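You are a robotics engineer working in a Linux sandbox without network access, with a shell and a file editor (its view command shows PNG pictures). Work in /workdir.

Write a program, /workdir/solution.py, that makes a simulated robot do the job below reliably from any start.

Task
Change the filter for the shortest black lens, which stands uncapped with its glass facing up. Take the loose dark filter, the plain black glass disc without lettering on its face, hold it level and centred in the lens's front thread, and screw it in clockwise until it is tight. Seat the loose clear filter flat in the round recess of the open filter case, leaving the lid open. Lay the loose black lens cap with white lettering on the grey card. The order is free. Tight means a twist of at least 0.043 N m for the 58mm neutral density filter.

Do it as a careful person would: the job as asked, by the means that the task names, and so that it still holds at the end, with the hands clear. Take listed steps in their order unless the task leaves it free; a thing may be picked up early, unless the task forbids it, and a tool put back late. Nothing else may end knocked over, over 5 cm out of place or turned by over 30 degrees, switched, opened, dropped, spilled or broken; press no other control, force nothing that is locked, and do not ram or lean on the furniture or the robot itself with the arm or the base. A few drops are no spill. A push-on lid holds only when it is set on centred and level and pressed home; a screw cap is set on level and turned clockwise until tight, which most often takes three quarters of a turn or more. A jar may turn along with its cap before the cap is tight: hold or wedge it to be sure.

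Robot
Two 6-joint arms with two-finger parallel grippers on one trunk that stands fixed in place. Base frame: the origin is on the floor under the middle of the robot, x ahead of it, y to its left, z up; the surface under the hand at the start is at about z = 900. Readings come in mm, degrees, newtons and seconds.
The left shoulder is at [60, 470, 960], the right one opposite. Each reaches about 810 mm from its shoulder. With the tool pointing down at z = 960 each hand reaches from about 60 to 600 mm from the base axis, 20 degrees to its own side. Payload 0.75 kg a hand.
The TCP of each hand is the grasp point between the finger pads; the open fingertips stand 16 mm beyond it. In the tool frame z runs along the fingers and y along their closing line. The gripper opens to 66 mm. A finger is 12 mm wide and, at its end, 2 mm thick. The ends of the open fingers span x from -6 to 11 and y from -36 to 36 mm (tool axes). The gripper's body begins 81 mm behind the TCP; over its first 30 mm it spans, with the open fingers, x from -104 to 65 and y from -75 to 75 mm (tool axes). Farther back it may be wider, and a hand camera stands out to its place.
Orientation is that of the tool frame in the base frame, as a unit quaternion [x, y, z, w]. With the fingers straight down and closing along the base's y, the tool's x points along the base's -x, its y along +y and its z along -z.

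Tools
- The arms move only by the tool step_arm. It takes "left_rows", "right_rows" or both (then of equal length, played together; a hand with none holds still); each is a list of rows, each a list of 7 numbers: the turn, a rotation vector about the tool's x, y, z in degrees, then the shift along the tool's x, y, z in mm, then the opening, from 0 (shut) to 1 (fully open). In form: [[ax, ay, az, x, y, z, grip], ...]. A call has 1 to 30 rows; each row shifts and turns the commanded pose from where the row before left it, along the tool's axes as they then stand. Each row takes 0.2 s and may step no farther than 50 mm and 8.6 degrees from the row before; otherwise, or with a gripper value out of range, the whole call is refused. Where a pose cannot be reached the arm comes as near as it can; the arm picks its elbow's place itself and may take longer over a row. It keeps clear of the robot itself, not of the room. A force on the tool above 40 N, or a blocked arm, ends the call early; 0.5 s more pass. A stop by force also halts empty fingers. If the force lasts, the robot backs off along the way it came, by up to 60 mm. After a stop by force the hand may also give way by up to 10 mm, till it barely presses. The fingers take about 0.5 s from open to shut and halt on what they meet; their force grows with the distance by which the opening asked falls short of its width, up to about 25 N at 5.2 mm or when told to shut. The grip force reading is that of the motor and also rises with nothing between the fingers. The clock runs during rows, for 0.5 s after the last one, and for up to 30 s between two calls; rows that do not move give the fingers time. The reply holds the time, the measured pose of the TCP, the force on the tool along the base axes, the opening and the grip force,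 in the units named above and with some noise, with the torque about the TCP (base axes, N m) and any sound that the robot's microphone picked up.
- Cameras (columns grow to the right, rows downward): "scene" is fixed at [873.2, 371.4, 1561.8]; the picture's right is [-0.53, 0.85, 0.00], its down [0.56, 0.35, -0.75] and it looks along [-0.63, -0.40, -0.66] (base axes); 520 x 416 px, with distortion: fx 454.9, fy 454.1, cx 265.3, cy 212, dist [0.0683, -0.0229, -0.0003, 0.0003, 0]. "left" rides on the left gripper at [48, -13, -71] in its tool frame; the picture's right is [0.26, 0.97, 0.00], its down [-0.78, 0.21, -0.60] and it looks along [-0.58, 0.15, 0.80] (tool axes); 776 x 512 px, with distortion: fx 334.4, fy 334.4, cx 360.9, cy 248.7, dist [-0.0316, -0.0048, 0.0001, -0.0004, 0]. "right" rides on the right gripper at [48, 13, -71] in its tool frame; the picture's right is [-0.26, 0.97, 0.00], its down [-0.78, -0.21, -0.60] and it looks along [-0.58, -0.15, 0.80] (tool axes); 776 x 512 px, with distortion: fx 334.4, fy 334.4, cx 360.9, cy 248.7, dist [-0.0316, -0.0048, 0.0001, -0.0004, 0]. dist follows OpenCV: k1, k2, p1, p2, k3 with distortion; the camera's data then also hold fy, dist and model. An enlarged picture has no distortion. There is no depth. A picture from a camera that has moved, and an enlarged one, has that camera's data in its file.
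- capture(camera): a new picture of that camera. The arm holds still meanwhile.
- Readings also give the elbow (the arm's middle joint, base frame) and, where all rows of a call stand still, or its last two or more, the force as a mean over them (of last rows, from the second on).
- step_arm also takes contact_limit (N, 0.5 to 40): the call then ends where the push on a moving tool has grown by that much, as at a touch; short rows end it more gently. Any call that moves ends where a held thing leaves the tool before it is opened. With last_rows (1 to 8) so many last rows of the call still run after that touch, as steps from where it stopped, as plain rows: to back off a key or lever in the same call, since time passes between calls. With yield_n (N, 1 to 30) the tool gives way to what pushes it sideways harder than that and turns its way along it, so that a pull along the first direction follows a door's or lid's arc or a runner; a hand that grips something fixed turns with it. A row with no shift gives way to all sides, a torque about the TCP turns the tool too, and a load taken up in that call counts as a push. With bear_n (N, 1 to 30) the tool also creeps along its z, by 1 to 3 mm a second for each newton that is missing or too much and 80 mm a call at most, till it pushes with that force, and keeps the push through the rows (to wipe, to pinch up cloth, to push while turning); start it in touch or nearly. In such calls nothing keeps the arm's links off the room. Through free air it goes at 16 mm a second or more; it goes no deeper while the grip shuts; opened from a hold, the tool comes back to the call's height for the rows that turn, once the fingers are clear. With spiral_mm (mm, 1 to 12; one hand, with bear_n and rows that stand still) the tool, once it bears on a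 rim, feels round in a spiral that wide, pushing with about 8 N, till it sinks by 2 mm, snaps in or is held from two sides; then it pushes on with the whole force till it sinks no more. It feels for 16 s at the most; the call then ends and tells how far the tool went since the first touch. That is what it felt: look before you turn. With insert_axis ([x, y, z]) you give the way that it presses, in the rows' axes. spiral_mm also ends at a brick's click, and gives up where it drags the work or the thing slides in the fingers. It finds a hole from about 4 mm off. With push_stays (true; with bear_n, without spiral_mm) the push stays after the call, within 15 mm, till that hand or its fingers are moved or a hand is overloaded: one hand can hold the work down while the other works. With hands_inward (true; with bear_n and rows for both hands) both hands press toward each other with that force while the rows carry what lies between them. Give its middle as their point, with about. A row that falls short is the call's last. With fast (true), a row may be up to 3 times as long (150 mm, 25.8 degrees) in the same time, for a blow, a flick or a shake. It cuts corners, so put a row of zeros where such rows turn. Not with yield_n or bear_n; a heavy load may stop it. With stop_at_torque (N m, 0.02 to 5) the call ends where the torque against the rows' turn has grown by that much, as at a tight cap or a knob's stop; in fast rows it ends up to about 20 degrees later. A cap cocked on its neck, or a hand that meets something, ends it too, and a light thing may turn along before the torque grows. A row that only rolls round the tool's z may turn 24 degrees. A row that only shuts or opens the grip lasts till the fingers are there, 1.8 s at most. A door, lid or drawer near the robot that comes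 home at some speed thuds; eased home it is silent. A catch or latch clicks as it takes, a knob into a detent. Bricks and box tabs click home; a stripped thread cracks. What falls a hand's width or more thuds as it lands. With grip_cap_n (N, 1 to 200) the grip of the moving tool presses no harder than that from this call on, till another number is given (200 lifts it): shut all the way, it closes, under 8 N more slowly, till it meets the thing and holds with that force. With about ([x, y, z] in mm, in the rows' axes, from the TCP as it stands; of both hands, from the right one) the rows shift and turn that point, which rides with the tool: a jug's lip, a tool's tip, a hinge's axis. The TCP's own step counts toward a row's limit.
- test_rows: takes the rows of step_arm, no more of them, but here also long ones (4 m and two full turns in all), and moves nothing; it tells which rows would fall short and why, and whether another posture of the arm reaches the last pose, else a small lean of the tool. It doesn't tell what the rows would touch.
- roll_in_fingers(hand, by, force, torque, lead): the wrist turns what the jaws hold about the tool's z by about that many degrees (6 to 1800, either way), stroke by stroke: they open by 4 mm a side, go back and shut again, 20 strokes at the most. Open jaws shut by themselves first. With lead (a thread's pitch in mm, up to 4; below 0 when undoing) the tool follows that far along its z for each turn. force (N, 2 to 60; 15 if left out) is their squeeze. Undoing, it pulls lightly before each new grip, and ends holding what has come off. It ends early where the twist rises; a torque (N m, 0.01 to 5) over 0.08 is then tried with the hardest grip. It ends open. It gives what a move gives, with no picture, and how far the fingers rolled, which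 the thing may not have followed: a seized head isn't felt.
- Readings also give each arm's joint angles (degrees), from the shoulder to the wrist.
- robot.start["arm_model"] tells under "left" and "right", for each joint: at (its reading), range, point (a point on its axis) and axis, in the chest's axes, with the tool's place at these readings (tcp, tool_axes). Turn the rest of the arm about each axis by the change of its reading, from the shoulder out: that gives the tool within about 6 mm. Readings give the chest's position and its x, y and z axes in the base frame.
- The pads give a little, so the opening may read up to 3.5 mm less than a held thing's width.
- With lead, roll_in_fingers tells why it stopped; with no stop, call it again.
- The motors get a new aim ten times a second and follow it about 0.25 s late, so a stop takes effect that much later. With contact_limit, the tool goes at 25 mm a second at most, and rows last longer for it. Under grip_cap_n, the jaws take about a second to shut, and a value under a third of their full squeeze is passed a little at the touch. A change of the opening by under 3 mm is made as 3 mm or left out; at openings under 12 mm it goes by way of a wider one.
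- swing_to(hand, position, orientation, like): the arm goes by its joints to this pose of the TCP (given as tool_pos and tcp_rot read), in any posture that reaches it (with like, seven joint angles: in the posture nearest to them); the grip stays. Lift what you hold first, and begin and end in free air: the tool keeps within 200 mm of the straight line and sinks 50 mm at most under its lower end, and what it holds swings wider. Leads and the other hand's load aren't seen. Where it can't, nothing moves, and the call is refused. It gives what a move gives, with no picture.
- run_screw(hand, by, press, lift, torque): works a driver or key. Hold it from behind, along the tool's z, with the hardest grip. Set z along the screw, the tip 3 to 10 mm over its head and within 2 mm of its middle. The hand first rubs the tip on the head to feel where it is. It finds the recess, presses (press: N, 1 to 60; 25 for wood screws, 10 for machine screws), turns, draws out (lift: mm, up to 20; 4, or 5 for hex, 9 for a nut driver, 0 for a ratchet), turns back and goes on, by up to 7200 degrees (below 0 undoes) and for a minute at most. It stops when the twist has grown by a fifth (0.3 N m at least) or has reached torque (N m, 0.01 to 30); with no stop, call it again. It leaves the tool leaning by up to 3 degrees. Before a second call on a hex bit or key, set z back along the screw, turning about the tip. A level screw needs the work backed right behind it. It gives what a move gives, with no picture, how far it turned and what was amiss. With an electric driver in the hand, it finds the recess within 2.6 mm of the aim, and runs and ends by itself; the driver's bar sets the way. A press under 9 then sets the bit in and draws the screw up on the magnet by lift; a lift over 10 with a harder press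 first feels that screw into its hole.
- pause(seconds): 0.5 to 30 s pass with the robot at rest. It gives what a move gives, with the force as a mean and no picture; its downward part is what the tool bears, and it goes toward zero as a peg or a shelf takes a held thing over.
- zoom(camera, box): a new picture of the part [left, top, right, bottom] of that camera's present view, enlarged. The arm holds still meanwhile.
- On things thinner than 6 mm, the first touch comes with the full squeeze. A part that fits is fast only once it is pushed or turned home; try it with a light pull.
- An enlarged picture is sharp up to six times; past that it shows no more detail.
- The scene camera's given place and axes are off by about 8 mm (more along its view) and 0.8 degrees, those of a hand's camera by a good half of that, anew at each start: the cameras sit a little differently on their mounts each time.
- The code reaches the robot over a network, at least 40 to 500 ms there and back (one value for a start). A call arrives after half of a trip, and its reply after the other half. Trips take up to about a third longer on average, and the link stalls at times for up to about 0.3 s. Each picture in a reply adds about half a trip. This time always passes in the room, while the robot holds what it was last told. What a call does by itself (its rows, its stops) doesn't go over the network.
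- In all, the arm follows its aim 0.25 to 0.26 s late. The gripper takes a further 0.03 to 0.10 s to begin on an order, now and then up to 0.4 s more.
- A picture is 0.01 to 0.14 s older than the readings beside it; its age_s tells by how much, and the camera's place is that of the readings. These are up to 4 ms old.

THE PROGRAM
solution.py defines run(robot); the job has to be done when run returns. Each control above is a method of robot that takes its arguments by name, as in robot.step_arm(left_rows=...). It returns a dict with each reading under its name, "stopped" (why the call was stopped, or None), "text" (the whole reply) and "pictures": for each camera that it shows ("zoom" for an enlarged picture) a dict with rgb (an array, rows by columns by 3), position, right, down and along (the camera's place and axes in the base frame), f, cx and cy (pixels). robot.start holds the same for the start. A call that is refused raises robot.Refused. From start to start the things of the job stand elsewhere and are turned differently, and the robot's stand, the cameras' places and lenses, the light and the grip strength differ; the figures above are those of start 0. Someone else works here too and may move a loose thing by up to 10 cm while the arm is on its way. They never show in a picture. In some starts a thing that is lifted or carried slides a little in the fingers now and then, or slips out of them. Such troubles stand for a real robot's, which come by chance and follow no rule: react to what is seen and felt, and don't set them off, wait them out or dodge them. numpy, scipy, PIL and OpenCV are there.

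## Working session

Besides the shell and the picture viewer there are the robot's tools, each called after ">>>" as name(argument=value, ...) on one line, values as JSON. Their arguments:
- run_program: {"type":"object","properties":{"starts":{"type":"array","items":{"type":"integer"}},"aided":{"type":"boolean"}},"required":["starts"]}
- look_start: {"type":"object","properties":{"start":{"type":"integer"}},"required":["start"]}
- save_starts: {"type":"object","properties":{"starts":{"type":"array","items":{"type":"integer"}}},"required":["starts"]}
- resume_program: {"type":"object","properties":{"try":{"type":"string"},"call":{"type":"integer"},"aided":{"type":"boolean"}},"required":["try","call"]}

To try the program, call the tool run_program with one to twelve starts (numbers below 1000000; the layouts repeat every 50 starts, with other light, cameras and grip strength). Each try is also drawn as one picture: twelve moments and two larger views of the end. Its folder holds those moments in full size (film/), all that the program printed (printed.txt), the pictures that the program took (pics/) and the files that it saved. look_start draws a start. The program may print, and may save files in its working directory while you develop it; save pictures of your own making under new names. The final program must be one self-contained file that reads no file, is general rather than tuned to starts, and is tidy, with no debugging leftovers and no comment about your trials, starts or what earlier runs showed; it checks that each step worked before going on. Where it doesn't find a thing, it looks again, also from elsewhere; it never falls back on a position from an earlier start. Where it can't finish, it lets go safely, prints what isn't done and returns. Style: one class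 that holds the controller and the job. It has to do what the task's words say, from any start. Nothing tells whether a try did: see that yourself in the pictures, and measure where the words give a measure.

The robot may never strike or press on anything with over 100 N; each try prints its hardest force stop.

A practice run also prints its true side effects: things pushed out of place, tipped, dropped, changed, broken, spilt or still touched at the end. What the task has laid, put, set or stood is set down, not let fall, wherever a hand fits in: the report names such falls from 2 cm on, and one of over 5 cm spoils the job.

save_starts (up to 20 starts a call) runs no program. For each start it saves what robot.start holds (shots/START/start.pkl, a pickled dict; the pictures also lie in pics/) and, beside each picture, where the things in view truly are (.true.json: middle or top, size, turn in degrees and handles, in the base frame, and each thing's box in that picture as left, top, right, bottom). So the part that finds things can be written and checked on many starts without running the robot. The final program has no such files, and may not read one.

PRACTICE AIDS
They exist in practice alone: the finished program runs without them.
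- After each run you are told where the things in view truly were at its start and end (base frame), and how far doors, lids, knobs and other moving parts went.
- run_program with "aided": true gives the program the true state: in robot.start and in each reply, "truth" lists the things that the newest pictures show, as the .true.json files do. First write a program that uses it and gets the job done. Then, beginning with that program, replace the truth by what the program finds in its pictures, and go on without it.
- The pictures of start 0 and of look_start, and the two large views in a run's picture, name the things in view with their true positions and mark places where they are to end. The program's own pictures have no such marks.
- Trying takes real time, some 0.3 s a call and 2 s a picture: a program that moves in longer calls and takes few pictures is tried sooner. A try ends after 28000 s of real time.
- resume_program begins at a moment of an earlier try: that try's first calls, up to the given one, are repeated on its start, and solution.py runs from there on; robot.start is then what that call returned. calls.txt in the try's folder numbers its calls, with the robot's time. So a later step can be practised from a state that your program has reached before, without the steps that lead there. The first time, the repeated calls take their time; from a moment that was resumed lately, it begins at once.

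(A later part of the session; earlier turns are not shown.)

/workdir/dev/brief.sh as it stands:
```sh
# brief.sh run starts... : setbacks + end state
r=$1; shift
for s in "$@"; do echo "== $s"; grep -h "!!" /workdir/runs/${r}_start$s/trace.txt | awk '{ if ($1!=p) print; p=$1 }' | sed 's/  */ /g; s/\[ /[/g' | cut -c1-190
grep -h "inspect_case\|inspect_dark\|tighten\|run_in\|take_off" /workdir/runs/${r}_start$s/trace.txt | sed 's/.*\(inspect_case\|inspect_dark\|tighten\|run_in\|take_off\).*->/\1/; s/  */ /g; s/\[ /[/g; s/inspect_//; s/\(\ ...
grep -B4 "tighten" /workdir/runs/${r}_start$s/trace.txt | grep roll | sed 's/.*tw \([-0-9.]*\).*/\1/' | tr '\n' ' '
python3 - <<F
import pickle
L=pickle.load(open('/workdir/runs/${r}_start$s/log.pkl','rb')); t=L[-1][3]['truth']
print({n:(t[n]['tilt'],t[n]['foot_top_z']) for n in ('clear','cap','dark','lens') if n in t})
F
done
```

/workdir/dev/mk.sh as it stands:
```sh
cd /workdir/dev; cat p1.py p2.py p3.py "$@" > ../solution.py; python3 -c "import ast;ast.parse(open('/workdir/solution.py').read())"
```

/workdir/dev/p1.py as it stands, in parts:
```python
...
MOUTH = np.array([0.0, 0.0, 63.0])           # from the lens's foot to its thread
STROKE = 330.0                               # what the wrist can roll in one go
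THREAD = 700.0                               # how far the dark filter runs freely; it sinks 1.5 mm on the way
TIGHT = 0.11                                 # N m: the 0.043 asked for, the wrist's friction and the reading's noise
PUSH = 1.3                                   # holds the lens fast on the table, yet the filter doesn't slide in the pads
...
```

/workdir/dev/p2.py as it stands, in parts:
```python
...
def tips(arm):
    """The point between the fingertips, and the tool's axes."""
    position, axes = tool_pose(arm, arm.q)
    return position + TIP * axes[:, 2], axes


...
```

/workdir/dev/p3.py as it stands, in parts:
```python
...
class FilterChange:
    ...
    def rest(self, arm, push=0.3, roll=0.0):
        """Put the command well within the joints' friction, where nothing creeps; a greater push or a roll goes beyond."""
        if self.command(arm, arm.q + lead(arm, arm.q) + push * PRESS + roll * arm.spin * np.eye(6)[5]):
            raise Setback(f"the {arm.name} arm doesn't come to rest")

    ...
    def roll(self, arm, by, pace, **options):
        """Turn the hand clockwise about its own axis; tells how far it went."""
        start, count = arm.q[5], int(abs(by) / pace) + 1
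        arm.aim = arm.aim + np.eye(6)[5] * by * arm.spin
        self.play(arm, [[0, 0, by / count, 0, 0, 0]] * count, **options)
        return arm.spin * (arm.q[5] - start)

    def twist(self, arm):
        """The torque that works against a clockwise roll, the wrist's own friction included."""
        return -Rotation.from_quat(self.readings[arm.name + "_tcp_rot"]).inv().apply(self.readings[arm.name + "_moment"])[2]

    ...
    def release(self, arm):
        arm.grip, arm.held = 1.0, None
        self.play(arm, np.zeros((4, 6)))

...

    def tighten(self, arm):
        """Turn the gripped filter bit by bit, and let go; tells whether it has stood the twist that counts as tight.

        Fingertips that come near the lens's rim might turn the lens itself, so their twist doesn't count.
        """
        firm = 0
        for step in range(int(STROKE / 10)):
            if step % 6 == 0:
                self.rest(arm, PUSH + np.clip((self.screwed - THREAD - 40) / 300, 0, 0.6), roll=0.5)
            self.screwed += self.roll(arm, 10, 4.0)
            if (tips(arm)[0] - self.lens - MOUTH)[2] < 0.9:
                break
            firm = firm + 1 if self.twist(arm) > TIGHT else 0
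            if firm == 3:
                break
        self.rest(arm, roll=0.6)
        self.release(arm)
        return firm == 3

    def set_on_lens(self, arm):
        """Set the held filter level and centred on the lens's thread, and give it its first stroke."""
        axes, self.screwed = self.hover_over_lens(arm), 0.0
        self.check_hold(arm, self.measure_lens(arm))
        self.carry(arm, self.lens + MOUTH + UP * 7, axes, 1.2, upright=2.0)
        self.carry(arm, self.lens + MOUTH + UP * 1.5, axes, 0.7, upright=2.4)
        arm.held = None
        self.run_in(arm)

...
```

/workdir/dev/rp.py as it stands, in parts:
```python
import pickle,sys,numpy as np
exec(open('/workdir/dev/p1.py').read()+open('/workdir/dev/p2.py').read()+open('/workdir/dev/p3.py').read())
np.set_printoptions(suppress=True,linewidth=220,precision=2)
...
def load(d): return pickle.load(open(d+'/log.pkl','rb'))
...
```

```bash
cd /workdir; sh dev/brief.sh 040 18 19 20 21 48 49 0 5 38 45
```

```text
== 18
case [-0.1 -0.1 0. ] [-0.1 0.2 0. ] ;run_in 329.7;dark [0. -0. -1.2] ;run_in 659.1;dark [0.1 -0. -1.8] ;tighten True 727.8;dark [0.1 0. -1.8] ;
0.133 0.116 0.187 {'clear': (0, [903.0, 910.0]), 'cap': (0, [902.0, 910.0]), 'dark': (0, [962.0, 969.0]), 'lens': (0, [908.0, 963.0])}
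== 19
case [0.3 0.3 0. ] [0.2 0.6 0. ] ;dark [-0.1 0.1 -1.1] ;run_in 329.7;dark [-0.2 -0. -1.6] ;run_in 659.2;dark [0.1 0. -2. ] ;tighten False 718.7;dark [-0.1 0. -2.3] ;tighten False 748.2;dark [0. -0.1 -2.1] ;tighten True 777.6;dark [0. -0. -2.3] ;
0.058 0.013 0.062 0.119 0.171 0.159 0.171 0.125 0.169 {'clear': (0, [903.0, 910.0]), 'cap': (0, [902.0, 910.0]), 'dark': (0, [962.0, 969.0]), 'lens': (0, [908.0, 963.0])}
== 20
case [0.1 -0.9 0. ] [0.1 -0.8 -0. ] ;case [-0.1 0.3 0. ] [-0.1 0.7 -0. ] ;run_in 2.3;dark [0.1 -0. -0.1] ;run_in 331.8;dark [0. 0. -1.] ;run_in 661.3;dark [-0. -0. -1.6] ;tighten True 750.2;dark [0.1 0. -1.9] ;
0.160 0.216 0.184 {'clear': (0, [903.0, 910.0]), 'cap': (0, [902.0, 910.0]), 'dark': (0, [962.0, 969.0]), 'lens': (0, [908.0, 963.0])}
== 21
case [0.3 -0.2 0. ] [0.3 0.1 -0. ] ;run_in 329.4;dark [-0. -0. -0.9] ;run_in 659.1;dark [0. -0.1 -1.5] ;tighten True 748.2;dark [0.1 -0. -1.5] ;
0.123 0.151 0.155 {'clear': (0, [903.0, 910.0]), 'cap': (0, [902.0, 910.0]), 'dark': (0, [962.0, 969.0]), 'lens': (0, [908.0, 963.0])}
== 48
case [-1.8 0.8 0. ] [-1.8 0.8 0. ] ;case [0.3 -0.4 -0. ] [0.3 -0.2 -0. ] ;run_in 329.5;dark [0.1 0. -1.1] ;run_in 658.7;dark [0.1 0. -1.6] ;tighten True 747.6;dark [0.1 0. -1.7] ;
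0.184 0.179 0.137 {'clear': (0, [903.0, 910.0]), 'cap': (0, [902.0, 910.0]), 'dark': (0, [962.0, 969.0]), 'lens': (0, [908.0, 963.0])}
== 49
case [0.1 -0.3 0. ] [0.1 -0.1 -0. ] ;run_in 329.1;dark [-0. -0.1 -1.6] ;run_in 658.7;dark [-0. -0.1 -2.2] ;tighten True 767.3;dark [-0. -0. -2.1] ;
0.120 0.177 0.191 {'clear': (0, [903.0, 910.0]), 'cap': (0, [902.0, 910.0]), 'dark': (0, [962.0, 969.0]), 'lens': (0, [908.0, 963.0])}
== 0
case [0.3 -0.2 -0. ] [0.2 0. 0. ] ;run_in 329.4;dark [0.1 -0.1 -1. ] ;run_in 659.0;dark [0. -0. -1.7] ;tighten True 747.6;dark [0.4 0.2 -1.5] ;
0.177 0.160 0.219 {'clear': (0, [903.0, 910.0]), 'cap': (0, [902.0, 910.0]), 'dark': (0, [962.0, 969.0]), 'lens': (0, [908.0, 963.0])}
== 5
case [0.2 0. 0. ] [0.4 0.2 -0. ] ;dark ;run_in 214.2;dark [0.1 0. -0.9] ;dark [0.1 -0. -1.6] ;run_in 543.7;dark [0.1 0. -1.4] ;run_in 699.7;dark [-0. -0. -2.2] ;tighten True 768.3;dark [0.2 -0.1 -2. ] ;
0.127 0.186 0.128 {'clear': (0, [903.0, 910.0]), 'cap': (0, [902.0, 910.0]), 'dark': (0, [962.0, 969.0]), 'lens': (0, [908.0, 963.0])}
== 38
case [0.1 -0.7 -0. ] [0.1 -0.4 -0. ] ;dark [0.2 0.1 0.4] ;run_in 329.6;dark [-0. 0. -1.1] ;dark [0.1 -0.1 -1.9] ;run_in 659.2;dark [0.1 -0. -1.6] ;tighten True 747.7;dark [-0. -0. -2.] ;
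0.122 0.140 0.200 {'clear': (0, [903.0, 910.0]), 'cap': (0, [902.0, 910.0]), 'dark': (0, [962.0, 969.0]), 'lens': (0, [908.0, 963.0])}
== 45
108 t 236 set_down right [300. 0. 900.] [1] -> !! the cap has slipped out 
case [0.6 -0.1 0. ] [0.5 -0. 0. ] ;run_in 329.7;dark [0.1 0. -0.6] ;run_in 659.4;dark [0.1 0. -1.5] ;tighten True 748.4;dark [0.1 0.1 -1.6] ;
0.112 0.115 0.198 {'clear': (0, [903.0, 910.0]), 'cap': (0, [902.0, 910.0]), 'dark': (0, [962.0, 969.0]), 'lens': (0, [908.0, 963.0])}
```

```bash
cd /workdir && for s in 49 19 5; do echo "=== $s"; grep -n "roll\|release\|run_in\|tighten\|shut" runs/040_start$s/trace.txt | awk -F: '{print $2}' | sed 's/  */ /g; s/\[ /[/g' | tail -n 34 | cut -c1-200; done
```

```text
=== 49
104 t 175 shut right [1] -> tip [359.2 -249.7 902. ] tilt [-0. -0.] q5 -27 gap 59.2 Fz 5.0 tw -0.004
118 t 197 release right [1] -> tip [282.2 4.5 904.2] tilt [-0.1 -0. ] q5 3 gap 66.0 Fz 1.2 tw 0.034
140 t 235 shut left [1] -> tip [304.1 -18.3 905.4] tilt [10.5 -20.9] q5 2 gap 59.2 Fz 2.1 tw -0.050
153 t 255 release left [1] -> tip [555.3 68. 910.4] tilt [18. -14.6] q5 2 gap 66.0 Fz -2.6 tw 0.009
182 t 293 shut left [1] -> tip [406.6 114. 904. ] tilt [-0. -0.1] q5 2 gap 59.2 Fz -0.2 tw 0.014
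199 t 316 release left [1] -> tip [467.8 307.4 907.3] tilt [0.1 -0.1] q5 31 gap 66.0 Fz -0.1 tw -0.009
232 t 378 shut right [1] -> tip [438.1 -200.4 902.3] tilt [0. -0.1] q5 -57 gap 58.8 Fz 0.2 tw 0.014
249 t 410 roll right 330 11.5 [1] -> 329.2 tip [363.1 -103.4 963.5] tilt [-0.6 -0.5] q5 164 gap 58.8 Fz 3.2 tw 0.042 lens[379, -121]/-91/0/908 dark[379, -121]/63/0/962
251 t 412 release right [1] -> tip [363.3 -103.6 963.6] tilt [-0.6 -0.6] q5 164 gap 66.0 Fz 1.2 tw -0.067 lens[379, -121]/-91/0/908 dark[379, -121]/62/0/962
251 t 412 run_in right [4] -> 329.15379780827925
262 t 438 shut right [1] -> tip [363. -104.1 965.5] tilt [0.1 -0.2] q5 -165 gap 58.8 Fz -0.2 tw 0.001
264 t 445 roll right 330 11.5 [1] -> 329.6 tip [362.7 -104.3 964.1] tilt [-0.1 -0.4] q5 165 gap 58.8 Fz 5.6 tw 0.003 lens[379, -122]/-92/0/908 dark[379, -122]/93/0/961
266 t 447 release right [1] -> tip [362.8 -104.3 964.2] tilt [-0. -0.4] q5 165 gap 66.0 Fz -0.9 tw 0.004 lens[379, -122]/-92/0/908 dark[379, -122]/93/0/962
266 t 447 run_in right [4] -> 658.744872853705
276 t 472 shut right [1] -> tip [362.2 -104.5 966.2] tilt [-0.2 -0.3] q5 -165 gap 59.2 Fz -0.4 tw -0.003
278 t 474 roll right 10 4 [1] -> 9.906 tip [362.2 -104.6 965.9] tilt [-0.2 -0.4] q5 -155 gap 59.2 Fz 15.2 tw 0.030 lens[379, -122]/-92/0/908 dark[379, -122]/82/0/961
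279 t 475 roll right 10 4 [1] -> 9.755 tip [362.2 -104.5 965.9] tilt [-0.2 -0.4] q5 -145 gap 59.2 Fz 11.6 tw 0.008 lens[379, -122]/-92/0/908 dark[379, -122]/73/0/961
280 t 476 roll right 10 4 [1] -> 10.16 tip [362.2 -104.7 965.7] tilt [-0.2 -0.4] q5 -135 gap 59.2 Fz 12.8 tw -0.015 lens[379, -122]/-92/0/908 dark[379, -122]/62/0/961
281 t 477 roll right 10 4 [1] -> 9.832 tip [362.2 -104.8 965.7] tilt [-0.2 -0.4] q5 -125 gap 59.2 Fz 10.2 tw 0.055 lens[379, -122]/-92/0/908 dark[379, -122]/53/0/961
282 t 479 roll right 10 4 [1] -> 9.894 tip [362.1 -104.7 965.6] tilt [-0.2 -0.4] q5 -115 gap 59.2 Fz 7.6 tw 0.122 lens[379, -122]/-93/0/908 dark[379, -122]/43/0/961
283 t 480 roll right 10 4 [1] -> 9.851 tip [362. -104.7 965.6] tilt [-0.2 -0.4] q5 -105 gap 59.2 Fz 14.5 tw 0.068 lens[378, -122]/-93/0/908 dark[378, -122]/33/0/961
285 t 482 roll right 10 4 [1] -> 9.602 tip [362.2 -104.8 965.5] tilt [-0.1 -0.4] q5 -95 gap 59.2 Fz 14.1 tw 0.158 lens[379, -122]/-99/0/908 dark[379, -122]/23/0/961
286 t 483 roll right 10 4 [1] -> 9.815 tip [362.1 -104.9 965.5] tilt [-0.2 -0.4] q5 -86 gap 59.2 Fz 7.1 tw 0.104 lens[378, -122]/-109/0/908 dark[378, -122]/13/0/961
287 t 484 roll right 10 4 [1] -> 10.15 tip [361.9 -105.1 965.5] tilt [-0.2 -0.6] q5 -75 gap 59.2 Fz 13.5 tw 0.120 lens[378, -122]/-119/0/908 dark[378, -122]/3/0/961
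288 t 486 roll right 10 4 [1] -> 9.829 tip [361.7 -105.2 965.4] tilt [-0.2 -0.6] q5 -66 gap 59.2 Fz 8.9 tw 0.177 lens[378, -123]/-129/0/908 dark[378, -123]/-7/0/961
289 t 487 roll right 10 4 [1] -> 9.845 tip [361.8 -105.2 965.3] tilt [-0.2 -0.5] q5 -56 gap 59.2 Fz 16.0 tw 0.191 lens[378, -123]/-139/0/908 dark[378, -122]/-17/0/961
291 t 489 release right [1] -> tip [361.8 -105.7 965.6] tilt [-0.2 -0.7] q5 -55 gap 66.0 Fz -1.3 tw 0.034 lens[378, -123]/-139/0/908 dark[378, -123]/-17/0/962
291 t 489 tighten right [15] -> True 767.3865524366639
=== 19
115 t 194 release right [1] -> tip [282.5 -95.8 904.5] tilt [-0.1 -0.2] q5 -6 gap 65.9 Fz 2.1 tw -0.008
131 t 228 shut left [1] -> tip [262.2 -90.9 901.2] tilt [14.3 -6.6] q5 54 gap 59.1 Fz -0.5 tw -0.004
145 t 251 release left [1] -> tip [555.9 106.4 905.3] tilt [12.7 -9.1] q5 3 gap 65.9 Fz 2.2 tw -0.026
167 t 284 shut left [1] -> tip [371.1 166.1 903.1] tilt [0.1 0.2] q5 3 gap 58.6 Fz 1.4 tw 0.005
198 t 319 release left [1] -> tip [484.1 325.3 906.9] tilt [-0. 0.] q5 17 gap 65.9 Fz -3.0 tw 0.025
232 t 385 shut right [1] -> tip [460.9 -131.7 903.4] tilt [0.1 -0. ] q5 -66 gap 58.9 Fz 0.1 tw 0.052
249 t 419 roll right 330 11.5 [1] -> 329.8 tip [394.3 -30.4 964.4] tilt [-0.4 -0.4] q5 165 gap 58.6 Fz 1.8 tw -0.015 lens[380, -21]/-92/0/908 dark[380, -21]/55/0/962
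256 t 428 release right [1] -> tip [376. -54.9 963.9] tilt [-0.5 -0.5] q5 165 gap 65.9 Fz -0.9 tw 0.028 lens[363, -45]/-99/0/908 dark[363, -45]/55/0/962
256 t 428 run_in right [9] -> 329.76389419872737
266 t 452 shut right [1] -> tip [376.7 -54.4 965.3] tilt [0.1 0.1] q5 -165 gap 58.9 Fz 7.7 tw -0.002
268 t 465 roll right 330 11.5 [1] -> 329.4 tip [376.9 -54.5 964.3] tilt [0.1 0.1] q5 164 gap 58.9 Fz 5.0 tw 0.042 lens[363, -45]/-100/0/908 dark[363, -45]/86/0/961
270 t 468 release right [1] -> tip [376.4 -55.1 964.8] tilt [-0.1 -0.1] q5 165 gap 65.9 Fz -5.6 tw -0.031 lens[363, -45]/-100/0/908 dark[363, -45]/86/0/962
270 t 468 run_in right [4] -> 659.2057399229332
280 t 492 shut right [1] -> tip [376.1 -55.2 966.1] tilt [-0.4 -0.2] q5 -165 gap 59.1 Fz -0.1 tw 0.006
282 t 494 roll right 10 4 [1] -> 9.96 tip [376. -55.3 965.7] tilt [-0.5 -0.3] q5 -155 gap 59.1 Fz 5.0 tw 0.064 lens[363, -45]/-100/0/908 dark[363, -45]/76/0/961
283 t 496 roll right 10 4 [1] -> 9.665 tip [375.9 -55.3 965.7] tilt [-0.4 -0.3] q5 -145 gap 59.1 Fz 5.4 tw 0.035 lens[363, -45]/-100/0/908 dark[363, -45]/67/0/961
284 t 497 roll right 10 4 [1] -> 10.24 tip [375.8 -55.3 965.7] tilt [-0.6 -0.4] q5 -135 gap 59.1 Fz 0.5 tw 0.053 lens[363, -45]/-100/0/908 dark[363, -45]/56/0/961
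285 t 498 roll right 10 4 [1] -> 9.885 tip [375.9 -55. 965.5] tilt [-0.5 -0.3] q5 -125 gap 59.1 Fz 11.5 tw 0.058 lens[363, -45]/-100/0/908 dark[363, -45]/47/0/961
286 t 500 roll right 10 4 [1] -> 9.991 tip [375.6 -55.5 964.6] tilt [-0.6 -0.4] q5 -115 gap 59.1 Fz 13.2 tw 0.013 lens[363, -45]/-101/0/908 dark[363, -45]/36/0/961
287 t 501 roll right 10 4 [1] -> 9.83 tip [375.7 -55.4 964.4] tilt [-0.6 -0.5] q5 -105 gap 59.1 Fz 18.1 tw 0.062 lens[363, -45]/-101/0/908 dark[363, -45]/27/0/961
289 t 504 release right [1] -> tip [375.1 -56. 964.7] tilt [-0.8 -0.7] q5 -105 gap 65.9 Fz -3.6 tw 0.000 lens[363, -45]/-101/0/908 dark[363, -45]/26/0/962
289 t 504 tighten right [9] -> False 718.7708987784132
297 t 517 shut right [1] -> tip [375.5 -55.6 965.6] tilt [-0.1 -0.3] q5 -165 gap 58.6 Fz -0.1 tw 0.018
299 t 519 roll right 10 4 [1] -> 9.308 tip [375.4 -55.7 965.4] tilt [-0.1 -0.3] q5 -155 gap 58.6 Fz 14.8 tw 0.119 lens[362, -46]/-102/0/908 dark[362, -46]/17/0/961
300 t 520 roll right 10 4 [1] -> 9.97 tip [375.2 -56.4 965.2] tilt [-0.3 -0.5] q5 -145 gap 58.6 Fz 9.8 tw 0.171 lens[362, -46]/-108/0/908 dark[362, -46]/7/0/961
301 t 522 roll right 10 4 [1] -> 10.19 tip [374.9 -56.2 964.4] tilt [-0.3 -0.5] q5 -135 gap 58.6 Fz 14.4 tw 0.159 lens[362, -46]/-118/0/908 dark[362, -46]/-3/0/961
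303 t 524 release right [1] -> tip [374.4 -56.6 964.8] tilt [-0.4 -0.6] q5 -135 gap 65.9 Fz -6.7 tw -0.002 lens[362, -46]/-118/0/908 dark[362, -46]/-4/0/962
303 t 524 tighten right [6] -> False 748.2418545796949
311 t 536 shut right [1] -> tip [374.4 -56.5 966.8] tilt [-0.2 -0.2] q5 -165 gap 56.4 Fz -3.0 tw 0.011
313 t 538 roll right 10 4 [1] -> 9.53 tip [374.4 -56.6 966.3] tilt [-0.2 -0.3] q5 -155 gap 56.4 Fz 7.5 tw 0.171 lens[361, -46]/-128/0/908 dark[361, -46]/-13/0/961
314 t 540 roll right 10 4 [1] -> 10.2 tip [374.2 -56.5 966.3] tilt [-0.2 -0.3] q5 -145 gap 56.4 Fz 6.7 tw 0.125 lens[361, -46]/-138/0/908 dark[361, -46]/-23/0/961
315 t 541 roll right 10 4 [1] -> 9.706 tip [374.2 -56.3 966.1] tilt [-0.2 -0.3] q5 -135 gap 56.4 Fz 10.3 tw 0.169 lens[360, -46]/-148/0/908 dark[361, -46]/-33/0/961
317 t 543 release right [1] -> tip [374. -56.4 966.2] tilt [-0.3 -0.3] q5 -135 gap 65.9 Fz -1.1 tw 0.001 lens[360, -46]/-148/0/908 dark[360, -46]/-33/0/962
317 t 543 tighten right [6] -> True 777.682434707971
=== 5
 98 t 209 shut right [1] -> tip [270.1 -139.2 902.9] tilt [-0. -0.2] q5 -2 gap 58.9 Fz 0.5 tw 0.010
111 t 234 release right [1] -> tip [285.8 40.2 906.2] tilt [0.1 0.3] q5 72 gap 65.9 Fz 0.7 tw -0.009
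128 t 273 shut left [1] -> tip [277.6 31.8 902.1] tilt [3.5 -7.1] q5 -1 gap 59.2 Fz 0.0 tw 0.059
140 t 297 release left [1] -> tip [507.8 88.5 904. ] tilt [7. -3.4] q5 15 gap 65.9 Fz 0.2 tw -0.008
168 t 343 shut left [1] -> tip [375.8 156.4 902.4] tilt [0. 0.1] q5 -1 gap 59.2 Fz 1.9 tw -0.025
184 t 370 release left [1] -> tip [532.5 255.2 907.7] tilt [-0. 0.2] q5 -1 gap 65.9 Fz -2.3 tw -0.029
223 t 455 shut right [1] -> tip [445.4 -118.2 901.9] tilt [-0. 0.1] q5 -62 gap 58.9 Fz 3.8 tw -0.008
246 t 503 roll right 330 11.5 [1] -> 214.3 tip [373.6 -17.6 964. ] tilt [-0.3 0. ] q5 49 gap 58.9 Fz 5.9 tw -0.071 lens[377, -19]/-113/0/908 dark[377, -19]/173/0/963
249 t 507 release right [1] -> tip [373.7 -17.5 963.7] tilt [-0.3 0.2] q5 49 gap 65.9 Fz 10.9 tw -0.031 lens[377, -18]/-113/1/908 dark[377, -18]/173/1/962
249 t 507 run_in right [5] -> 214.2989100810029
267 t 540 shut right [1] -> tip [373.1 -17.2 967.4] tilt [0.1 0.2] q5 -165 gap 57.9 Fz 4.2 tw 0.046
269 t 552 roll right 330 11.5 [1] -> 329.4 tip [373.1 -17.2 966.9] tilt [-0.1 0.2] q5 164 gap 57.3 Fz 7.1 tw 0.045 lens[377, -19]/-114/0/908 dark[377, -19]/-154/0/962
276 t 564 release right [1] -> tip [355.3 -42.7 967. ] tilt [-0.2 0.5] q5 164 gap 65.9 Fz 2.7 tw 0.022 lens[359, -46]/-119/0/908 dark[359, -46]/-152/0/962
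276 t 564 run_in right [9] -> 543.7054619495665
294 t 602 shut right [1] -> tip [354.6 -44.9 966.2] tilt [-0.1 0. ] q5 -165 gap 58.6 Fz 8.6 tw 0.024
296 t 609 roll right 156.3 11.5 [1] -> 156.1 tip [354.1 -45.1 965.9] tilt [-0.3 0.1] q5 -9 gap 58.6 Fz 8.4 tw 0.047 lens[358, -46]/-120/1/908 dark[358, -46]/52/1/961
298 t 612 release right [1] -> tip [354.5 -45. 966.4] tilt [-0.1 0.1] q5 -9 gap 65.9 Fz 0.5 tw 0.048 lens[357, -46]/-120/0/908 dark[357, -46]/52/0/962
298 t 612 run_in right [4] -> 699.7812864222984
311 t 637 shut right [1] -> tip [353.9 -43.9 967.1] tilt [0.3 0.3] q5 -165 gap 57.0 Fz 6.5 tw -0.034
313 t 640 roll right 10 4 [1] -> 9.989 tip [354.3 -44. 966.7] tilt [0.3 0.3] q5 -155 gap 57.0 Fz 9.4 tw 0.029 lens[355, -47]/-125/0/908 dark[355, -47]/35/0/961
314 t 641 roll right 10 4 [1] -> 10.29 tip [354.7 -44.7 966.4] tilt [0.3 0.1] q5 -144 gap 57.0 Fz 6.6 tw 0.069 lens[355, -47]/-125/0/908 dark[355, -47]/25/0/961
315 t 643 roll right 10 4 [1] -> 9.643 tip [355.3 -44.8 966.2] tilt [0.4 0.1] q5 -135 gap 57.0 Fz 14.5 tw 0.068 lens[355, -47]/-125/0/908 dark[355, -47]/15/0/961
316 t 644 roll right 10 4 [1] -> 9.869 tip [355.3 -45.1 966.1] tilt [0.5 0.2] q5 -125 gap 57.0 Fz 19.9 tw 0.107 lens[355, -47]/-125/0/908 dark[355, -47]/5/0/961
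317 t 646 roll right 10 4 [1] -> 9.99 tip [355. -45.3 966.1] tilt [0.3 0.1] q5 -115 gap 57.0 Fz 13.5 tw 0.127 lens[355, -46]/-127/0/908 dark[355, -46]/-5/0/961
318 t 648 roll right 10 4 [1] -> 9.483 tip [355. -44.9 966. ] tilt [0.3 0.2] q5 -105 gap 57.0 Fz 15.2 tw 0.186 lens[355, -45]/-130/0/908 dark[355, -45]/-15/0/961
320 t 650 roll right 10 4 [1] -> 9.341 tip [354.8 -45.5 966.3] tilt [0.2 0.1] q5 -95 gap 57.0 Fz -0.5 tw 0.128 lens[355, -45]/-140/0/908 dark[355, -45]/-24/0/961
322 t 653 release right [1] -> tip [354.9 -45.7 967. ] tilt [0.2 -0. ] q5 -95 gap 65.9 Fz -0.2 tw 0.030 lens[355, -45]/-141/0/908 dark[355, -45]/-25/0/962
322 t 653 tighten right [11] -> True 768.3888486508916
```

```bash
cd /workdir && cat > dev/tw.py <<'E'
import pickle,glob,sys,numpy as np
from scipy.spatial.transform import Rotation as R
rows=[];turns=[]
for d in sorted(sum([glob.glob('/workdir/runs/'+g) for g in sys.argv[1:]],[])):
    try: L=pickle.load(open(d+'/log.pkl','rb'))
    except Exception: continue
    seq=[]
    for n,k,o,m in L[1:]:
        if m and m['tag'][-2:]==['tighten','roll'] and 'dark' in m['truth']:
            h='left' if 'left_rows' in k else 'right'
            tw=-R.from_quat(o[h+'_tcp_rot']).inv().apply(o[h+'_moment'])[2]
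            seq.append((m['truth']['dark']['yaw'],m['truth']['lens']['yaw'],tw))
    if not seq: continue
    s=np.array(seq); t=L[-1][3]['truth']
    rel=(s[:,0]-s[:,1]-(t['dark']['yaw']-t['lens']['yaw'])+180)%360-180
    dl=np.append(0,np.diff(s[:,1]))
    rows+=list(zip(rel,dl,s[:,2]))
    print(d[-13:],'end rel %d'%((t['dark']['yaw']-t['lens']['yaw'])%360),'lens before %d end %d'%(s[0,1]+90,t['lens']['yaw']+90),' '.join('%d:%.0f'%(r,100*w) for r,w in zip(rel,s[:,2]) if r<22))
r=np.array(rows)
for a,b in ((40,200),(25,40),(18,25),(14,18),(10,14),(6,10),(2,6),(-3,2)):
    m=(r[:,0]>=a)&(r[:,0]<b); print(a,b,m.sum(),'%.3f %.3f'%(r[m,2].mean(),r[m,2].std()))
m=r[:,1]<-7; print('sliding',m.sum(),r[m,2].mean(),r[m,2].std())
E
python3 dev/tw.py '035_*' '036_*' '037_*' '040_*'
```

```text
s/035_start10 end rel 120 lens before -7 end -20 17:10 8:12 0:14 0:20
s/035_start22 end rel 112 lens before -3 end -27 17:6 8:10 -1:19 -1:13 -1:19
s/035_start23 end rel 107 lens before -9 end -26 14:7 4:12 0:16 1:14
s/035_start24 end rel 121 lens before -2 end -39 14:7 5:13 -1:9 -1:14 -1:21 -1:15
s/035_start25 end rel 110 lens before -2 end -14 19:8 9:12 1:13 0:14
s/035_start26 end rel 117 lens before -19 end -43 16:4 7:10 0:15 -1:13 0:19
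s/035_start27 end rel 100 lens before -3 end -54 21:2 12:9 3:10 1:14 0:9 1:17 1:13 1:22
s/035_start29 end rel 104 lens before -6 end -24 13:7 4:13 0:14 -1:16
s/036_start13 end rel 169 lens before 2 end -29 20:5 10:8 1:10 0:15 0:16 0:17
s/036_start14 end rel 115 lens before -2 end -18 14:11 5:11 0:18 1:20
s/036_start15 end rel 119 lens before -2 end -10 13:12 3:14 0:19
s/036_start16 end rel 121 lens before 14 end 1 17:6 8:13 -1:18 0:15
s/036_start17 end rel 115 lens before -26 end -40 17:9 7:11 0:23 0:17
s/036_start23 end rel 119 lens before -4 end -59 16:10 6:11 -1:20 -1:12 -1:9 -1:17 -1:15 -1:17
s/036_start30 end rel 104 lens before -4 end -24 21:5 11:10 2:11 0:16 0:22
s/036_start32 end rel 105 lens before -5 end -14 12:11 3:11 0:14
s/036_start33 end rel 123 lens before -2 end -27 15:9 6:10 0:13 1:20 1:14
s/036_start34 end rel 115 lens before -6 end -27 20:4 12:6 4:14 0:13 0:17
s/037_start35 end rel 117 lens before -3 end -19 15:8 4:16 0:17 -1:20
s/037_start36 end rel 118 lens before -1 end -29 13:11 4:11 0:11 0:15 0:14
s/037_start37 end rel 120 lens before -3 end -20 12:7 3:15 -1:20 -1:23
s/037_start38 end rel 101 lens before -14 end -29 15:6 6:12 0:16 0:19
s/037_start39 end rel 120 lens before -4 end -29 16:6 6:9 -1:16 -1:17 -1:15
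s/037_start40 end rel 93 lens before -2 end -9 14:12 5:15 1:15
s/037_start41 end rel 122 lens before -2 end -35 18:9 8:11 -1:11 -1:20 -1:14 -1:17
s/037_start42 end rel 106 lens before -2 end -19 14:11 4:11 0:15 0:15
s/037_start43 end rel 119 lens before -1 end -48 14:8 5:6 0:11 0:10 0:20 1:19 1:16
s/037_start44 end rel 196 lens before -2 end -27 16:8 6:8 0:13 0:13 0:18
s/037_start45 end rel 115 lens before -4 end -19 19:9 10:12 2:17 1:23 1:11 0:17
s/037_start46 end rel 104 lens before -2 end -15 18:8 9:11 -1:15 -1:17
ns/040_start0 end rel 120 lens before -3 end -28 15:12 5:9 0:18 0:16 0:22
s/040_start18 end rel 115 lens before -2 end -9 14:13 3:12 0:19
s/040_start19 end rel 115 lens before -10 end -58 13:6 4:12 0:17 0:16 0:17 0:12 0:17
s/040_start20 end rel 101 lens before -3 end -17 17:10 7:16 0:22 0:18
s/040_start21 end rel 105 lens before -4 end -12 21:9 11:12 2:15 0:16
s/040_start38 end rel 116 lens before -12 end -29 14:8 5:12 -1:14 0:20
s/040_start45 end rel 100 lens before -2 end -14 19:9 10:11 1:12 1:20
s/040_start48 end rel 108 lens before -2 end -29 14:6 4:10 -1:18 -1:18 -1:14
s/040_start49 end rel 122 lens before -2 end -49 14:12 4:7 0:16 0:10 0:12 0:18 0:19
ns/040_start5 end rel 116 lens before -35 end -51 14:11 6:13 -1:19 0:13
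40 200 94 0.040 0.020
25 40 52 0.040 0.024
18 25 31 0.060 0.026
14 18 24 0.087 0.023
10 14 13 0.094 0.022
6 10 15 0.113 0.019
2 6 23 0.120 0.026
-3 2 106 0.161 0.033
sliding 67 0.16265055080986013 0.03196921488442191
```

```bash
cd /workdir && cp dev/p1.py dev/p1_040.py && cp dev/p3.py dev/p3_040.py && python3 - <<'E'
p=open('dev/p3.py').read()
old=p[p.index('    def tighten(self, arm):'):p.index('    def set_on_lens(self, arm):')]
new='''    def tighten(self, arm):
        """Turn the gripped filter bit by bit, and let go; tells whether it has stood the twist that counts as tight.

        The steps get short as the twist rises, since the lens then turns along. Fingertips that come
        near its rim might turn the lens itself, so their twist doesn't count.
        """
        twists, tight = [], False
        for step in range(int(STROKE / 10)):
            if step % 6 == 0:
                self.rest(arm, PUSH + np.clip((self.screwed - THREAD - 40) / 150, 0, 0.6), roll=0.5)
            self.screwed += self.roll(arm, 10 if twists and twists[-1] < 0.6 * TIGHT else 4, 4.0)
            if (tips(arm)[0] - self.lens - MOUTH)[2] < 0.9:
                break
            twists.append(self.twist(arm))
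            tight = sum(twists[-4:]) > 4 * TIGHT
            if tight:
                break
        self.rest(arm, roll=0.6)
        self.release(arm)
        return tight

'''
p=p.replace(old,new)
open('dev/p3.py','w').write(p)
p=open('dev/p1.py').read()
p=p.replace("TIGHT = 0.11                                 # N m: the 0.043 asked for, the wrist's friction and the reading's noise","TIGHT = 0.125                                # N m: twice the 0.043 asked for, and the wrist's own friction")
open('dev/p1.py','w').write(p)
E
sh dev/mk.sh spy.py
```

```text
(no output)
```

>>> run_program(starts=[1,3,4,6,8,9], aided=true)

```text
start 1: the program ran to its end; ended at 720 s after 360 calls; force stops 0; side effects: none; picture: runs/041_start1/film.png
truly, at the start (base frame, mm): standard prime lens middle [380.0, -20.0, 936.0], turned -90.0 degrees; 58mm UV filter middle [385.0, 171.0, 903.0], turned 97.0 degrees; 58mm UV filter case top [462.0, 399.0, 903.0], turned -87.0 degrees; standard prime front cap middle [306.0, -247.0, 904.0], turned -46.0 degrees; plastic grey card middle [597.0, 111.0, 901.0], turned -69.0 degrees; standard lens focus ring middle [380.0, -20.0, 949.0], turned to 0.0 degrees (shut 0.0, open 110.0); standard prime rear cap middle [380.0, -20.0, 907.0], turned -90.0 degrees; 58mm neutral density filter middle [450.0, -120.0, 903.0], turned -90.0 degrees; 58mm UV filter case lid middle [383.0, 395.0, 905.0], turned to 175.0 degrees (shut 0.0, open 175.0); 58mm UV filter case middle [462.0, 399.0, 904.0], turned -87.0 degrees; 58mm neutral density filter case lid middle [650.0, -127.0, 922.0], turned to -0.0 degrees (shut 0.0, open 175.0); 58mm neutral density filter case middle [652.0, -126.0, 913.0], turned -71.0 degrees
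truly, at the end (base frame, mm): standard prime lens middle [364.0, -39.0, 936.0], turned 166.0 degrees; 58mm UV filter middle [462.0, 399.0, 907.0], turned 100.0 degrees; 58mm UV filter case top [462.0, 399.0, 903.0], turned -87.0 degrees; standard prime front cap middle [597.0, 110.0, 906.0], turned -36.0 degrees; plastic grey card middle [597.0, 111.0, 901.0], turned -68.0 degrees; 58mm UV filter case lid middle [383.0, 395.0, 905.0], turned to 175.0 degrees (shut 0.0, open 175.0); 58mm UV filter case middle [462.0, 399.0, 904.0], turned -87.0 degrees
truly, parts that move: standard lens focus ring turns from 0 (shut) to 110 (open) degrees: 0 at the start, 0 to 0 on the way, 0 at the end; 58mm UV filter case lid turns from 0 (shut) to 175 (open) degrees: 175 at the start, 175 to 175 on the way, 175 at the end; 58mm neutral density filter case lid turns from 0 (shut) to 175 (open) degrees: -0 at the start, -0 to -0 on the way, -0 at the end; 58mm polarizing filter case lid turns from 0 (shut) to 175 (open) degrees: -0 at the start, -0 to -0 on the way, -0 at the end; 58mm polarizer ring turns from 0 (shut) to 360 (open) degrees: 0 at the start, 0 to 0 on the way, 0 at the end; 82mm UV filter case lid turns from 0 (shut) to 175 (open) degrees: -0 at the start, -0 to -0 on the way, -0 at the end; 77mm polarizing filter case lid turns from 0 (shut) to 175 (open) degrees: -0 at the start, -0 to -0 on the way, -0 at the end; 77mm polarizer ring turns from 0 (shut) to 360 (open) degrees: -0 at the start, -0 to -0 on the way, -0 at the end

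start 3: the program ran to its end; ended at 650 s after 382 calls; force stops 0; side effects: none; picture: runs/041_start3/film.png
truly, at the start (base frame, mm): standard prime lens middle [380.0, -20.0, 936.0], turned -90.0 degrees; 58mm UV filter middle [401.0, 170.0, 903.0], turned 72.0 degrees; 58mm UV filter case top [439.0, 380.0, 903.0], turned -30.0 degrees; standard prime front cap middle [331.0, -284.0, 904.0], turned 57.0 degrees; plastic grey card middle [574.0, 137.0, 901.0], turned 121.0 degrees; standard lens focus ring middle [380.0, -20.0, 949.0], turned to 0.0 degrees (shut 0.0, open 110.0); standard prime rear cap middle [380.0, -20.0, 907.0], turned -90.0 degrees; 58mm neutral density filter middle [450.0, -120.0, 903.0], turned -90.0 degrees; 58mm UV filter case lid middle [399.0, 312.0, 905.0], turned to 175.0 degrees (shut 0.0, open 175.0); 58mm UV filter case middle [439.0, 380.0, 904.0], turned -30.0 degrees; 58mm neutral density filter case lid middle [650.0, -127.0, 922.0], turned to -0.0 degrees (shut 0.0, open 175.0); 58mm neutral density filter case middle [652.0, -127.0, 913.0], turned -71.0 degrees
truly, at the end (base frame, mm): standard prime lens middle [362.0, -46.0, 936.0], turned -106.0 degrees; 58mm UV filter middle [439.0, 380.0, 907.0], turned 130.0 degrees; 58mm UV filter case top [439.0, 380.0, 903.0], turned -30.0 degrees; standard prime front cap middle [572.0, 137.0, 906.0], turned 160.0 degrees; plastic grey card middle [574.0, 137.0, 901.0], turned 121.0 degrees; 58mm UV filter case middle [439.0, 380.0, 904.0], turned -30.0 degrees; 58mm UV filter case lid middle [399.0, 312.0, 905.0], turned to 175.0 degrees (shut 0.0, open 175.0)
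truly, parts that move: standard lens focus ring turns from 0 (shut) to 110 (open) degrees: 0 at the start, 0 to 0 on the way, 0 at the end; 58mm UV filter case lid turns from 0 (shut) to 175 (open) degrees: 175 at the start, 175 to 175 on the way, 175 at the end; 58mm neutral density filter case lid turns from 0 (shut) to 175 (open) degrees: -0 at the start, -0 to -0 on the way, -0 at the end; 58mm polarizing filter case lid turns from 0 (shut) to 175 (open) degrees: -0 at the start, -0 to -0 on the way, -0 at the end; 58mm polarizer ring turns from 0 (shut) to 360 (open) degrees: 0 at the start, 0 to 0 on the way, 0 at the end; 82mm UV filter case lid turns from 0 (shut) to 175 (open) degrees: -0 at the start, -0 to -0 on the way, -0 at the end; standard prime focus switch slides from 0 (shut) to 4 (open) mm: 0 at the start, 0 to 0 on the way, 0 at the end; 77mm polarizing filter case lid turns from 0 (shut) to 175 (open) degrees: -0 at the start, -0 to -0 on the way, -0 at the end
Trying to lay the cap on the card: a thing isn't where it was expected
Trying to lay the cap on the card: the cap is out of this hand's reach

start 4: the program ran to its end; ended at 451 s after 268 calls; force stops 0; side effects: none; picture: runs/041_start4/film.png
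truly, at the start (base frame, mm): standard prime lens middle [380.0, -120.0, 936.0], turned -90.0 degrees; 58mm UV filter middle [396.0, 100.0, 903.0], turned 90.0 degrees; 58mm UV filter case top [348.0, 220.0, 903.0], turned 101.0 degrees; standard prime front cap middle [283.0, -305.0, 904.0], turned 174.0 degrees; plastic grey card middle [399.0, 2.0, 901.0], turned -166.0 degrees; standard lens focus ring middle [380.0, -120.0, 949.0], turned to 0.0 degrees (shut 0.0, open 110.0); standard prime rear cap middle [380.0, -120.0, 907.0], turned -90.0 degrees; 58mm neutral density filter middle [450.0, -220.0, 903.0], turned -90.0 degrees; 58mm UV filter case middle [348.0, 220.0, 904.0], turned 101.0 degrees; 58mm UV filter case lid middle [425.0, 234.0, 905.0], turned to 175.0 degrees (shut 0.0, open 175.0); 58mm neutral density filter case lid middle [650.0, -227.0, 922.0], turned to -0.0 degrees (shut 0.0, open 175.0); 58mm neutral density filter case middle [652.0, -226.0, 913.0], turned -71.0 degrees
truly, at the end (base frame, mm): standard prime lens middle [378.0, -122.0, 936.0], turned -99.0 degrees; 58mm UV filter middle [348.0, 220.0, 907.0], turned 97.0 degrees; 58mm UV filter case top [348.0, 220.0, 903.0], turned 101.0 degrees; standard prime front cap middle [400.0, 2.0, 906.0], turned -134.0 degrees; plastic grey card middle [399.0, 2.0, 901.0], turned -166.0 degrees; 58mm UV filter case middle [348.0, 220.0, 904.0], turned 101.0 degrees; 58mm UV filter case lid middle [425.0, 234.0, 905.0], turned to 175.0 degrees (shut 0.0, open 175.0); standard prime focus switch middle [377.0, -160.0, 931.0], slid to 0.0 (shut 0.0, open 4.0); 58mm neutral density filter middle [378.0, -122.0, 965.0], turned 19.0 degrees; standard lens focus ring middle [378.0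, -122.0, 949.0], turned to 0.0 degrees (shut 0.0, open 110.0); standard prime rear cap middle [378.0, -122.0, 907.0], turned -99.0 degrees
truly, parts that move: standard lens focus ring turns from 0 (shut) to 110 (open) degrees: 0 at the start, 0 to 0 on the way, 0 at the end; 58mm UV filter case lid turns from 0 (shut) to 175 (open) degrees: 175 at the start, 175 to 175 on the way, 175 at the end; 58mm neutral density filter case lid turns from 0 (shut) to 175 (open) degrees: -0 at the start, -0 to -0 on the way, -0 at the end; 58mm polarizing filter case lid turns from 0 (shut) to 175 (open) degrees: -0 at the start, -0 to -0 on the way, -0 at the end; 58mm polarizer ring turns from 0 (shut) to 360 (open) degrees: 0 at the start, 0 to 0 on the way, 0 at the end; 82mm UV filter case lid turns from 0 (shut) to 175 (open) degrees: -0 at the start, -0 to -0 on the way, -0 at the end; 77mm polarizing filter case lid turns from 0 (shut) to 175 (open) degrees: -0 at the start, -0 to -0 on the way, -0 at the end; 77mm polarizer ring turns from 0 (shut) to 360 (open) degrees: -0 at the start, -0 to -0 on the way, -0 at the end

start 6: the program ran to its end; ended at 648 s after 349 calls; force stops 0; side effects: none; picture: runs/041_start6/film.png
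truly, at the start (base frame, mm): standard prime lens middle [380.0, -120.0, 936.0], turned -90.0 degrees; 58mm UV filter middle [386.0, 68.0, 903.0], turned 127.0 degrees; 58mm UV filter case top [473.0, 218.0, 903.0], turned 10.0 degrees; standard prime front cap middle [451.0, -327.0, 904.0], turned 140.0 degrees; plastic grey card middle [522.0, 65.0, 901.0], turned -106.0 degrees; standard lens focus ring middle [380.0, -120.0, 949.0], turned to 0.0 degrees (shut 0.0, open 110.0); standard prime rear cap middle [380.0, -120.0, 907.0], turned -90.0 degrees; 58mm UV filter case lid middle [486.0, 140.0, 905.0], turned to 175.0 degrees (shut 0.0, open 175.0); 58mm UV filter case middle [473.0, 218.0, 904.0], turned 10.0 degrees; 58mm neutral density filter middle [450.0, -220.0, 903.0], turned -90.0 degrees
truly, at the end (base frame, mm): standard prime lens middle [380.0, -121.0, 936.0], turned -95.0 degrees; 58mm UV filter middle [473.0, 218.0, 907.0], turned 147.0 degrees; 58mm UV filter case top [473.0, 218.0, 903.0], turned 10.0 degrees; standard prime front cap middle [521.0, 66.0, 906.0], turned -151.0 degrees; plastic grey card middle [522.0, 65.0, 901.0], turned -106.0 degrees; standard prime focus switch middle [381.0, -159.0, 931.0], slid to 0.0 (shut 0.0, open 4.0); 58mm UV filter case middle [473.0, 218.0, 904.0], turned 10.0 degrees; 58mm neutral density filter middle [380.0, -121.0, 965.0], turned 15.0 degrees; standard lens focus ring middle [380.0, -121.0, 949.0], turned to 0.0 degrees (shut 0.0, open 110.0); standard prime rear cap middle [380.0, -121.0, 907.0], turned -95.0 degrees
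truly, parts that move: standard lens focus ring turns from 0 (shut) to 110 (open) degrees: 0 at the start, 0 to 0 on the way, 0 at the end; 58mm UV filter case lid turns from 0 (shut) to 175 (open) degrees: 175 at the start, 175 to 175 on the way, 175 at the end; 58mm polarizing filter case lid turns from 0 (shut) to 175 (open) degrees: -0 at the start, -0 to -0 on the way, -0 at the end; 58mm polarizer ring turns from 0 (shut) to 360 (open) degrees: 0 at the start, 0 to 0 on the way, 0 at the end; 82mm UV filter case lid turns from 0 (shut) to 175 (open) degrees: -0 at the start, -0 to -0 on the way, -0 at the end; 58mm neutral density filter case lid turns from 0 (shut) to 175 (open) degrees: -0 at the start, -0 to -0 on the way, -0 at the end; 77mm polarizing filter case lid turns from 0 (shut) to 175 (open) degrees: -0 at the start, -0 to -0 on the way, -0 at the end; 77mm polarizer ring turns from 0 (shut) to 360 (open) degrees: -0 at the start, -0 to -0 on the way, -0 at the end

start 8: the program ran to its end; ended at 685 s after 389 calls; force stops 0; side effects: none; picture: runs/041_start8/film.png
truly, at the start (base frame, mm): standard prime lens middle [380.0, -20.0, 936.0], turned -90.0 degrees; 58mm UV filter middle [396.0, 156.0, 903.0], turned -70.0 degrees; 58mm UV filter case top [396.0, 279.0, 903.0], turned -55.0 degrees; standard prime front cap middle [430.0, -222.0, 904.0], turned 78.0 degrees; plastic grey card middle [592.0, 153.0, 901.0], turned -138.0 degrees; standard lens focus ring middle [380.0, -20.0, 949.0], turned to 0.0 degrees (shut 0.0, open 110.0); 58mm UV filter case lid middle [331.0, 234.0, 905.0], turned to 175.0 degrees (shut 0.0, open 175.0); standard prime rear cap middle [380.0, -20.0, 907.0], turned -90.0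 degrees; 58mm UV filter case middle [396.0, 279.0, 904.0], turned -55.0 degrees; 58mm neutral density filter middle [450.0, -120.0, 903.0], turned -90.0 degrees; 58mm neutral density filter case lid middle [650.0, -127.0, 922.0], turned to -0.0 degrees (shut 0.0, open 175.0); 58mm neutral density filter case middle [652.0, -127.0, 913.0], turned -71.0 degrees
truly, at the end (base frame, mm): standard prime lens middle [361.0, -45.0, 936.0], turned -85.0 degrees; 58mm UV filter middle [397.0, 279.0, 907.0], turned 42.0 degrees; 58mm UV filter case top [396.0, 279.0, 903.0], turned -55.0 degrees; standard prime front cap middle [591.0, 154.0, 906.0], turned 66.0 degrees; plastic grey card middle [592.0, 153.0, 901.0], turned -138.0 degrees; 58mm UV filter case middle [396.0, 279.0, 904.0], turned -55.0 degrees; 58mm UV filter case lid middle [331.0, 234.0, 905.0], turned to 175.0 degrees (shut 0.0, open 175.0)
truly, parts that move: standard lens focus ring turns from 0 (shut) to 110 (open) degrees: 0 at the start, 0 to 0 on the way, 0 at the end; 58mm UV filter case lid turns from 0 (shut) to 175 (open) degrees: 175 at the start, 175 to 175 on the way, 175 at the end; 58mm neutral density filter case lid turns from 0 (shut) to 175 (open) degrees: -0 at the start, -0 to -0 on the way, -0 at the end; 58mm polarizing filter case lid turns from 0 (shut) to 175 (open) degrees: -0 at the start, -0 to -0 on the way, -0 at the end; 58mm polarizer ring turns from 0 (shut) to 360 (open) degrees: 0 at the start, 0 to 0 on the way, 0 at the end; 82mm UV filter case lid turns from 0 (shut) to 175 (open) degrees: -0 at the start, -0 to -0 on the way, -0 at the end; 77mm polarizing filter case lid turns from 0 (shut) to 175 (open) degrees: -0 at the start, -0 to -0 on the way, -0 at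 the end; 77mm polarizer ring turns from 0 (shut) to 360 (open) degrees: -0 at the start, -0 to -0 on the way, -0 at the end
Trying to seat the clear filter in the case: the clear has slid to the ends of the fingers
Trying to seat the clear filter in the case: the clear has slid to the ends of the fingers

start 9: the program ran to its end; ended at 556 s after 297 calls; force stops 0; side effects: none; picture: runs/041_start9/film.png
truly, at the start (base frame, mm): standard prime lens middle [380.0, -120.0, 936.0], turned -90.0 degrees; 58mm UV filter middle [407.0, 65.0, 903.0], turned -121.0 degrees; 58mm UV filter case top [352.0, 237.0, 903.0], turned -91.0 degrees; standard prime front cap middle [290.0, -253.0, 904.0], turned -120.0 degrees; plastic grey card middle [513.0, -56.0, 901.0], turned 13.0 degrees; standard lens focus ring middle [380.0, -120.0, 949.0], turned to 0.0 degrees (shut 0.0, open 110.0); standard prime rear cap middle [380.0, -120.0, 907.0], turned -90.0 degrees; 58mm neutral density filter middle [450.0, -220.0, 903.0], turned -90.0 degrees; 58mm UV filter case lid middle [273.0, 238.0, 905.0], turned to 175.0 degrees (shut 0.0, open 175.0); 58mm UV filter case middle [352.0, 237.0, 904.0], turned -91.0 degrees; 58mm neutral density filter case lid middle [650.0, -227.0, 922.0], turned to -0.0 degrees (shut 0.0, open 175.0); 58mm neutral density filter case middle [652.0, -226.0, 913.0], turned -71.0 degrees; 77mm polarizing filter case lid middle [711.0, -205.0, 923.0], turned to -0.0 degrees (shut 0.0, open 175.0); 77mm polarizer ring middle [711.0, -205.0, 920.0], turned to -0.0 degrees (shut 0.0, open 360.0); 77mm polarizing filter middle [712.0, -205.0, 916.0], turned -56.0 degrees
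truly, at the end (base frame, mm): standard prime lens middle [378.0, -122.0, 936.0], turned -95.0 degrees; 58mm UV filter middle [353.0, 237.0, 907.0], turned -110.0 degrees; 58mm UV filter case top [352.0, 237.0, 903.0], turned -91.0 degrees; standard prime front cap middle [513.0, -56.0, 906.0], turned -130.0 degrees; plastic grey card middle [513.0, -56.0, 901.0], turned 13.0 degrees; 58mm UV filter case lid middle [273.0, 238.0, 905.0], turned to 175.0 degrees (shut 0.0, open 175.0); 58mm UV filter case middle [352.0, 237.0, 904.0], turned -91.0 degrees; standard prime focus switch middle [380.0, -160.0, 931.0], slid to 0.0 (shut 0.0, open 4.0); 58mm neutral density filter middle [378.0, -122.0, 965.0], turned 34.0 degrees; standard lens focus ring middle [378.0, -122.0, 949.0], turned to 0.0 degrees (shut 0.0, open 110.0); standard prime rear cap middle [378.0, -122.0, 907.0], turned -95.0 degrees
truly, parts that move: standard lens focus ring turns from 0 (shut) to 110 (open) degrees: 0 at the start, 0 to 0 on the way, 0 at the end; 58mm UV filter case lid turns from 0 (shut) to 175 (open) degrees: 175 at the start, 175 to 175 on the way, 175 at the end; 58mm neutral density filter case lid turns from 0 (shut) to 175 (open) degrees: -0 at the start, -0 to -0 on the way, -0 at the end; 77mm polarizing filter case lid turns from 0 (shut) to 175 (open) degrees: -0 at the start, -0 to -0 on the way, -0 at the end; 77mm polarizer ring turns from 0 (shut) to 360 (open) degrees: -0 at the start, -0 to -0 on the way, -0 at the end; 58mm polarizing filter case lid turns from 0 (shut) to 175 (open) degrees: -0 at the start, -0 to -0 on the way, -0 at the end; 58mm polarizer ring turns from 0 (shut) to 360 (open) degrees: 0 at the start, 0 to 0 on the way, 0 at the end; 82mm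 UV filter case lid turns from 0 (shut) to 175 (open) degrees: -0 at the start, -0 to -0 on the way, -0 at the end
Trying to lay the cap on the card: a thing isn't where it was expected
Trying to seat the clear filter in the case: the clear has slid to the ends of the fingers
```

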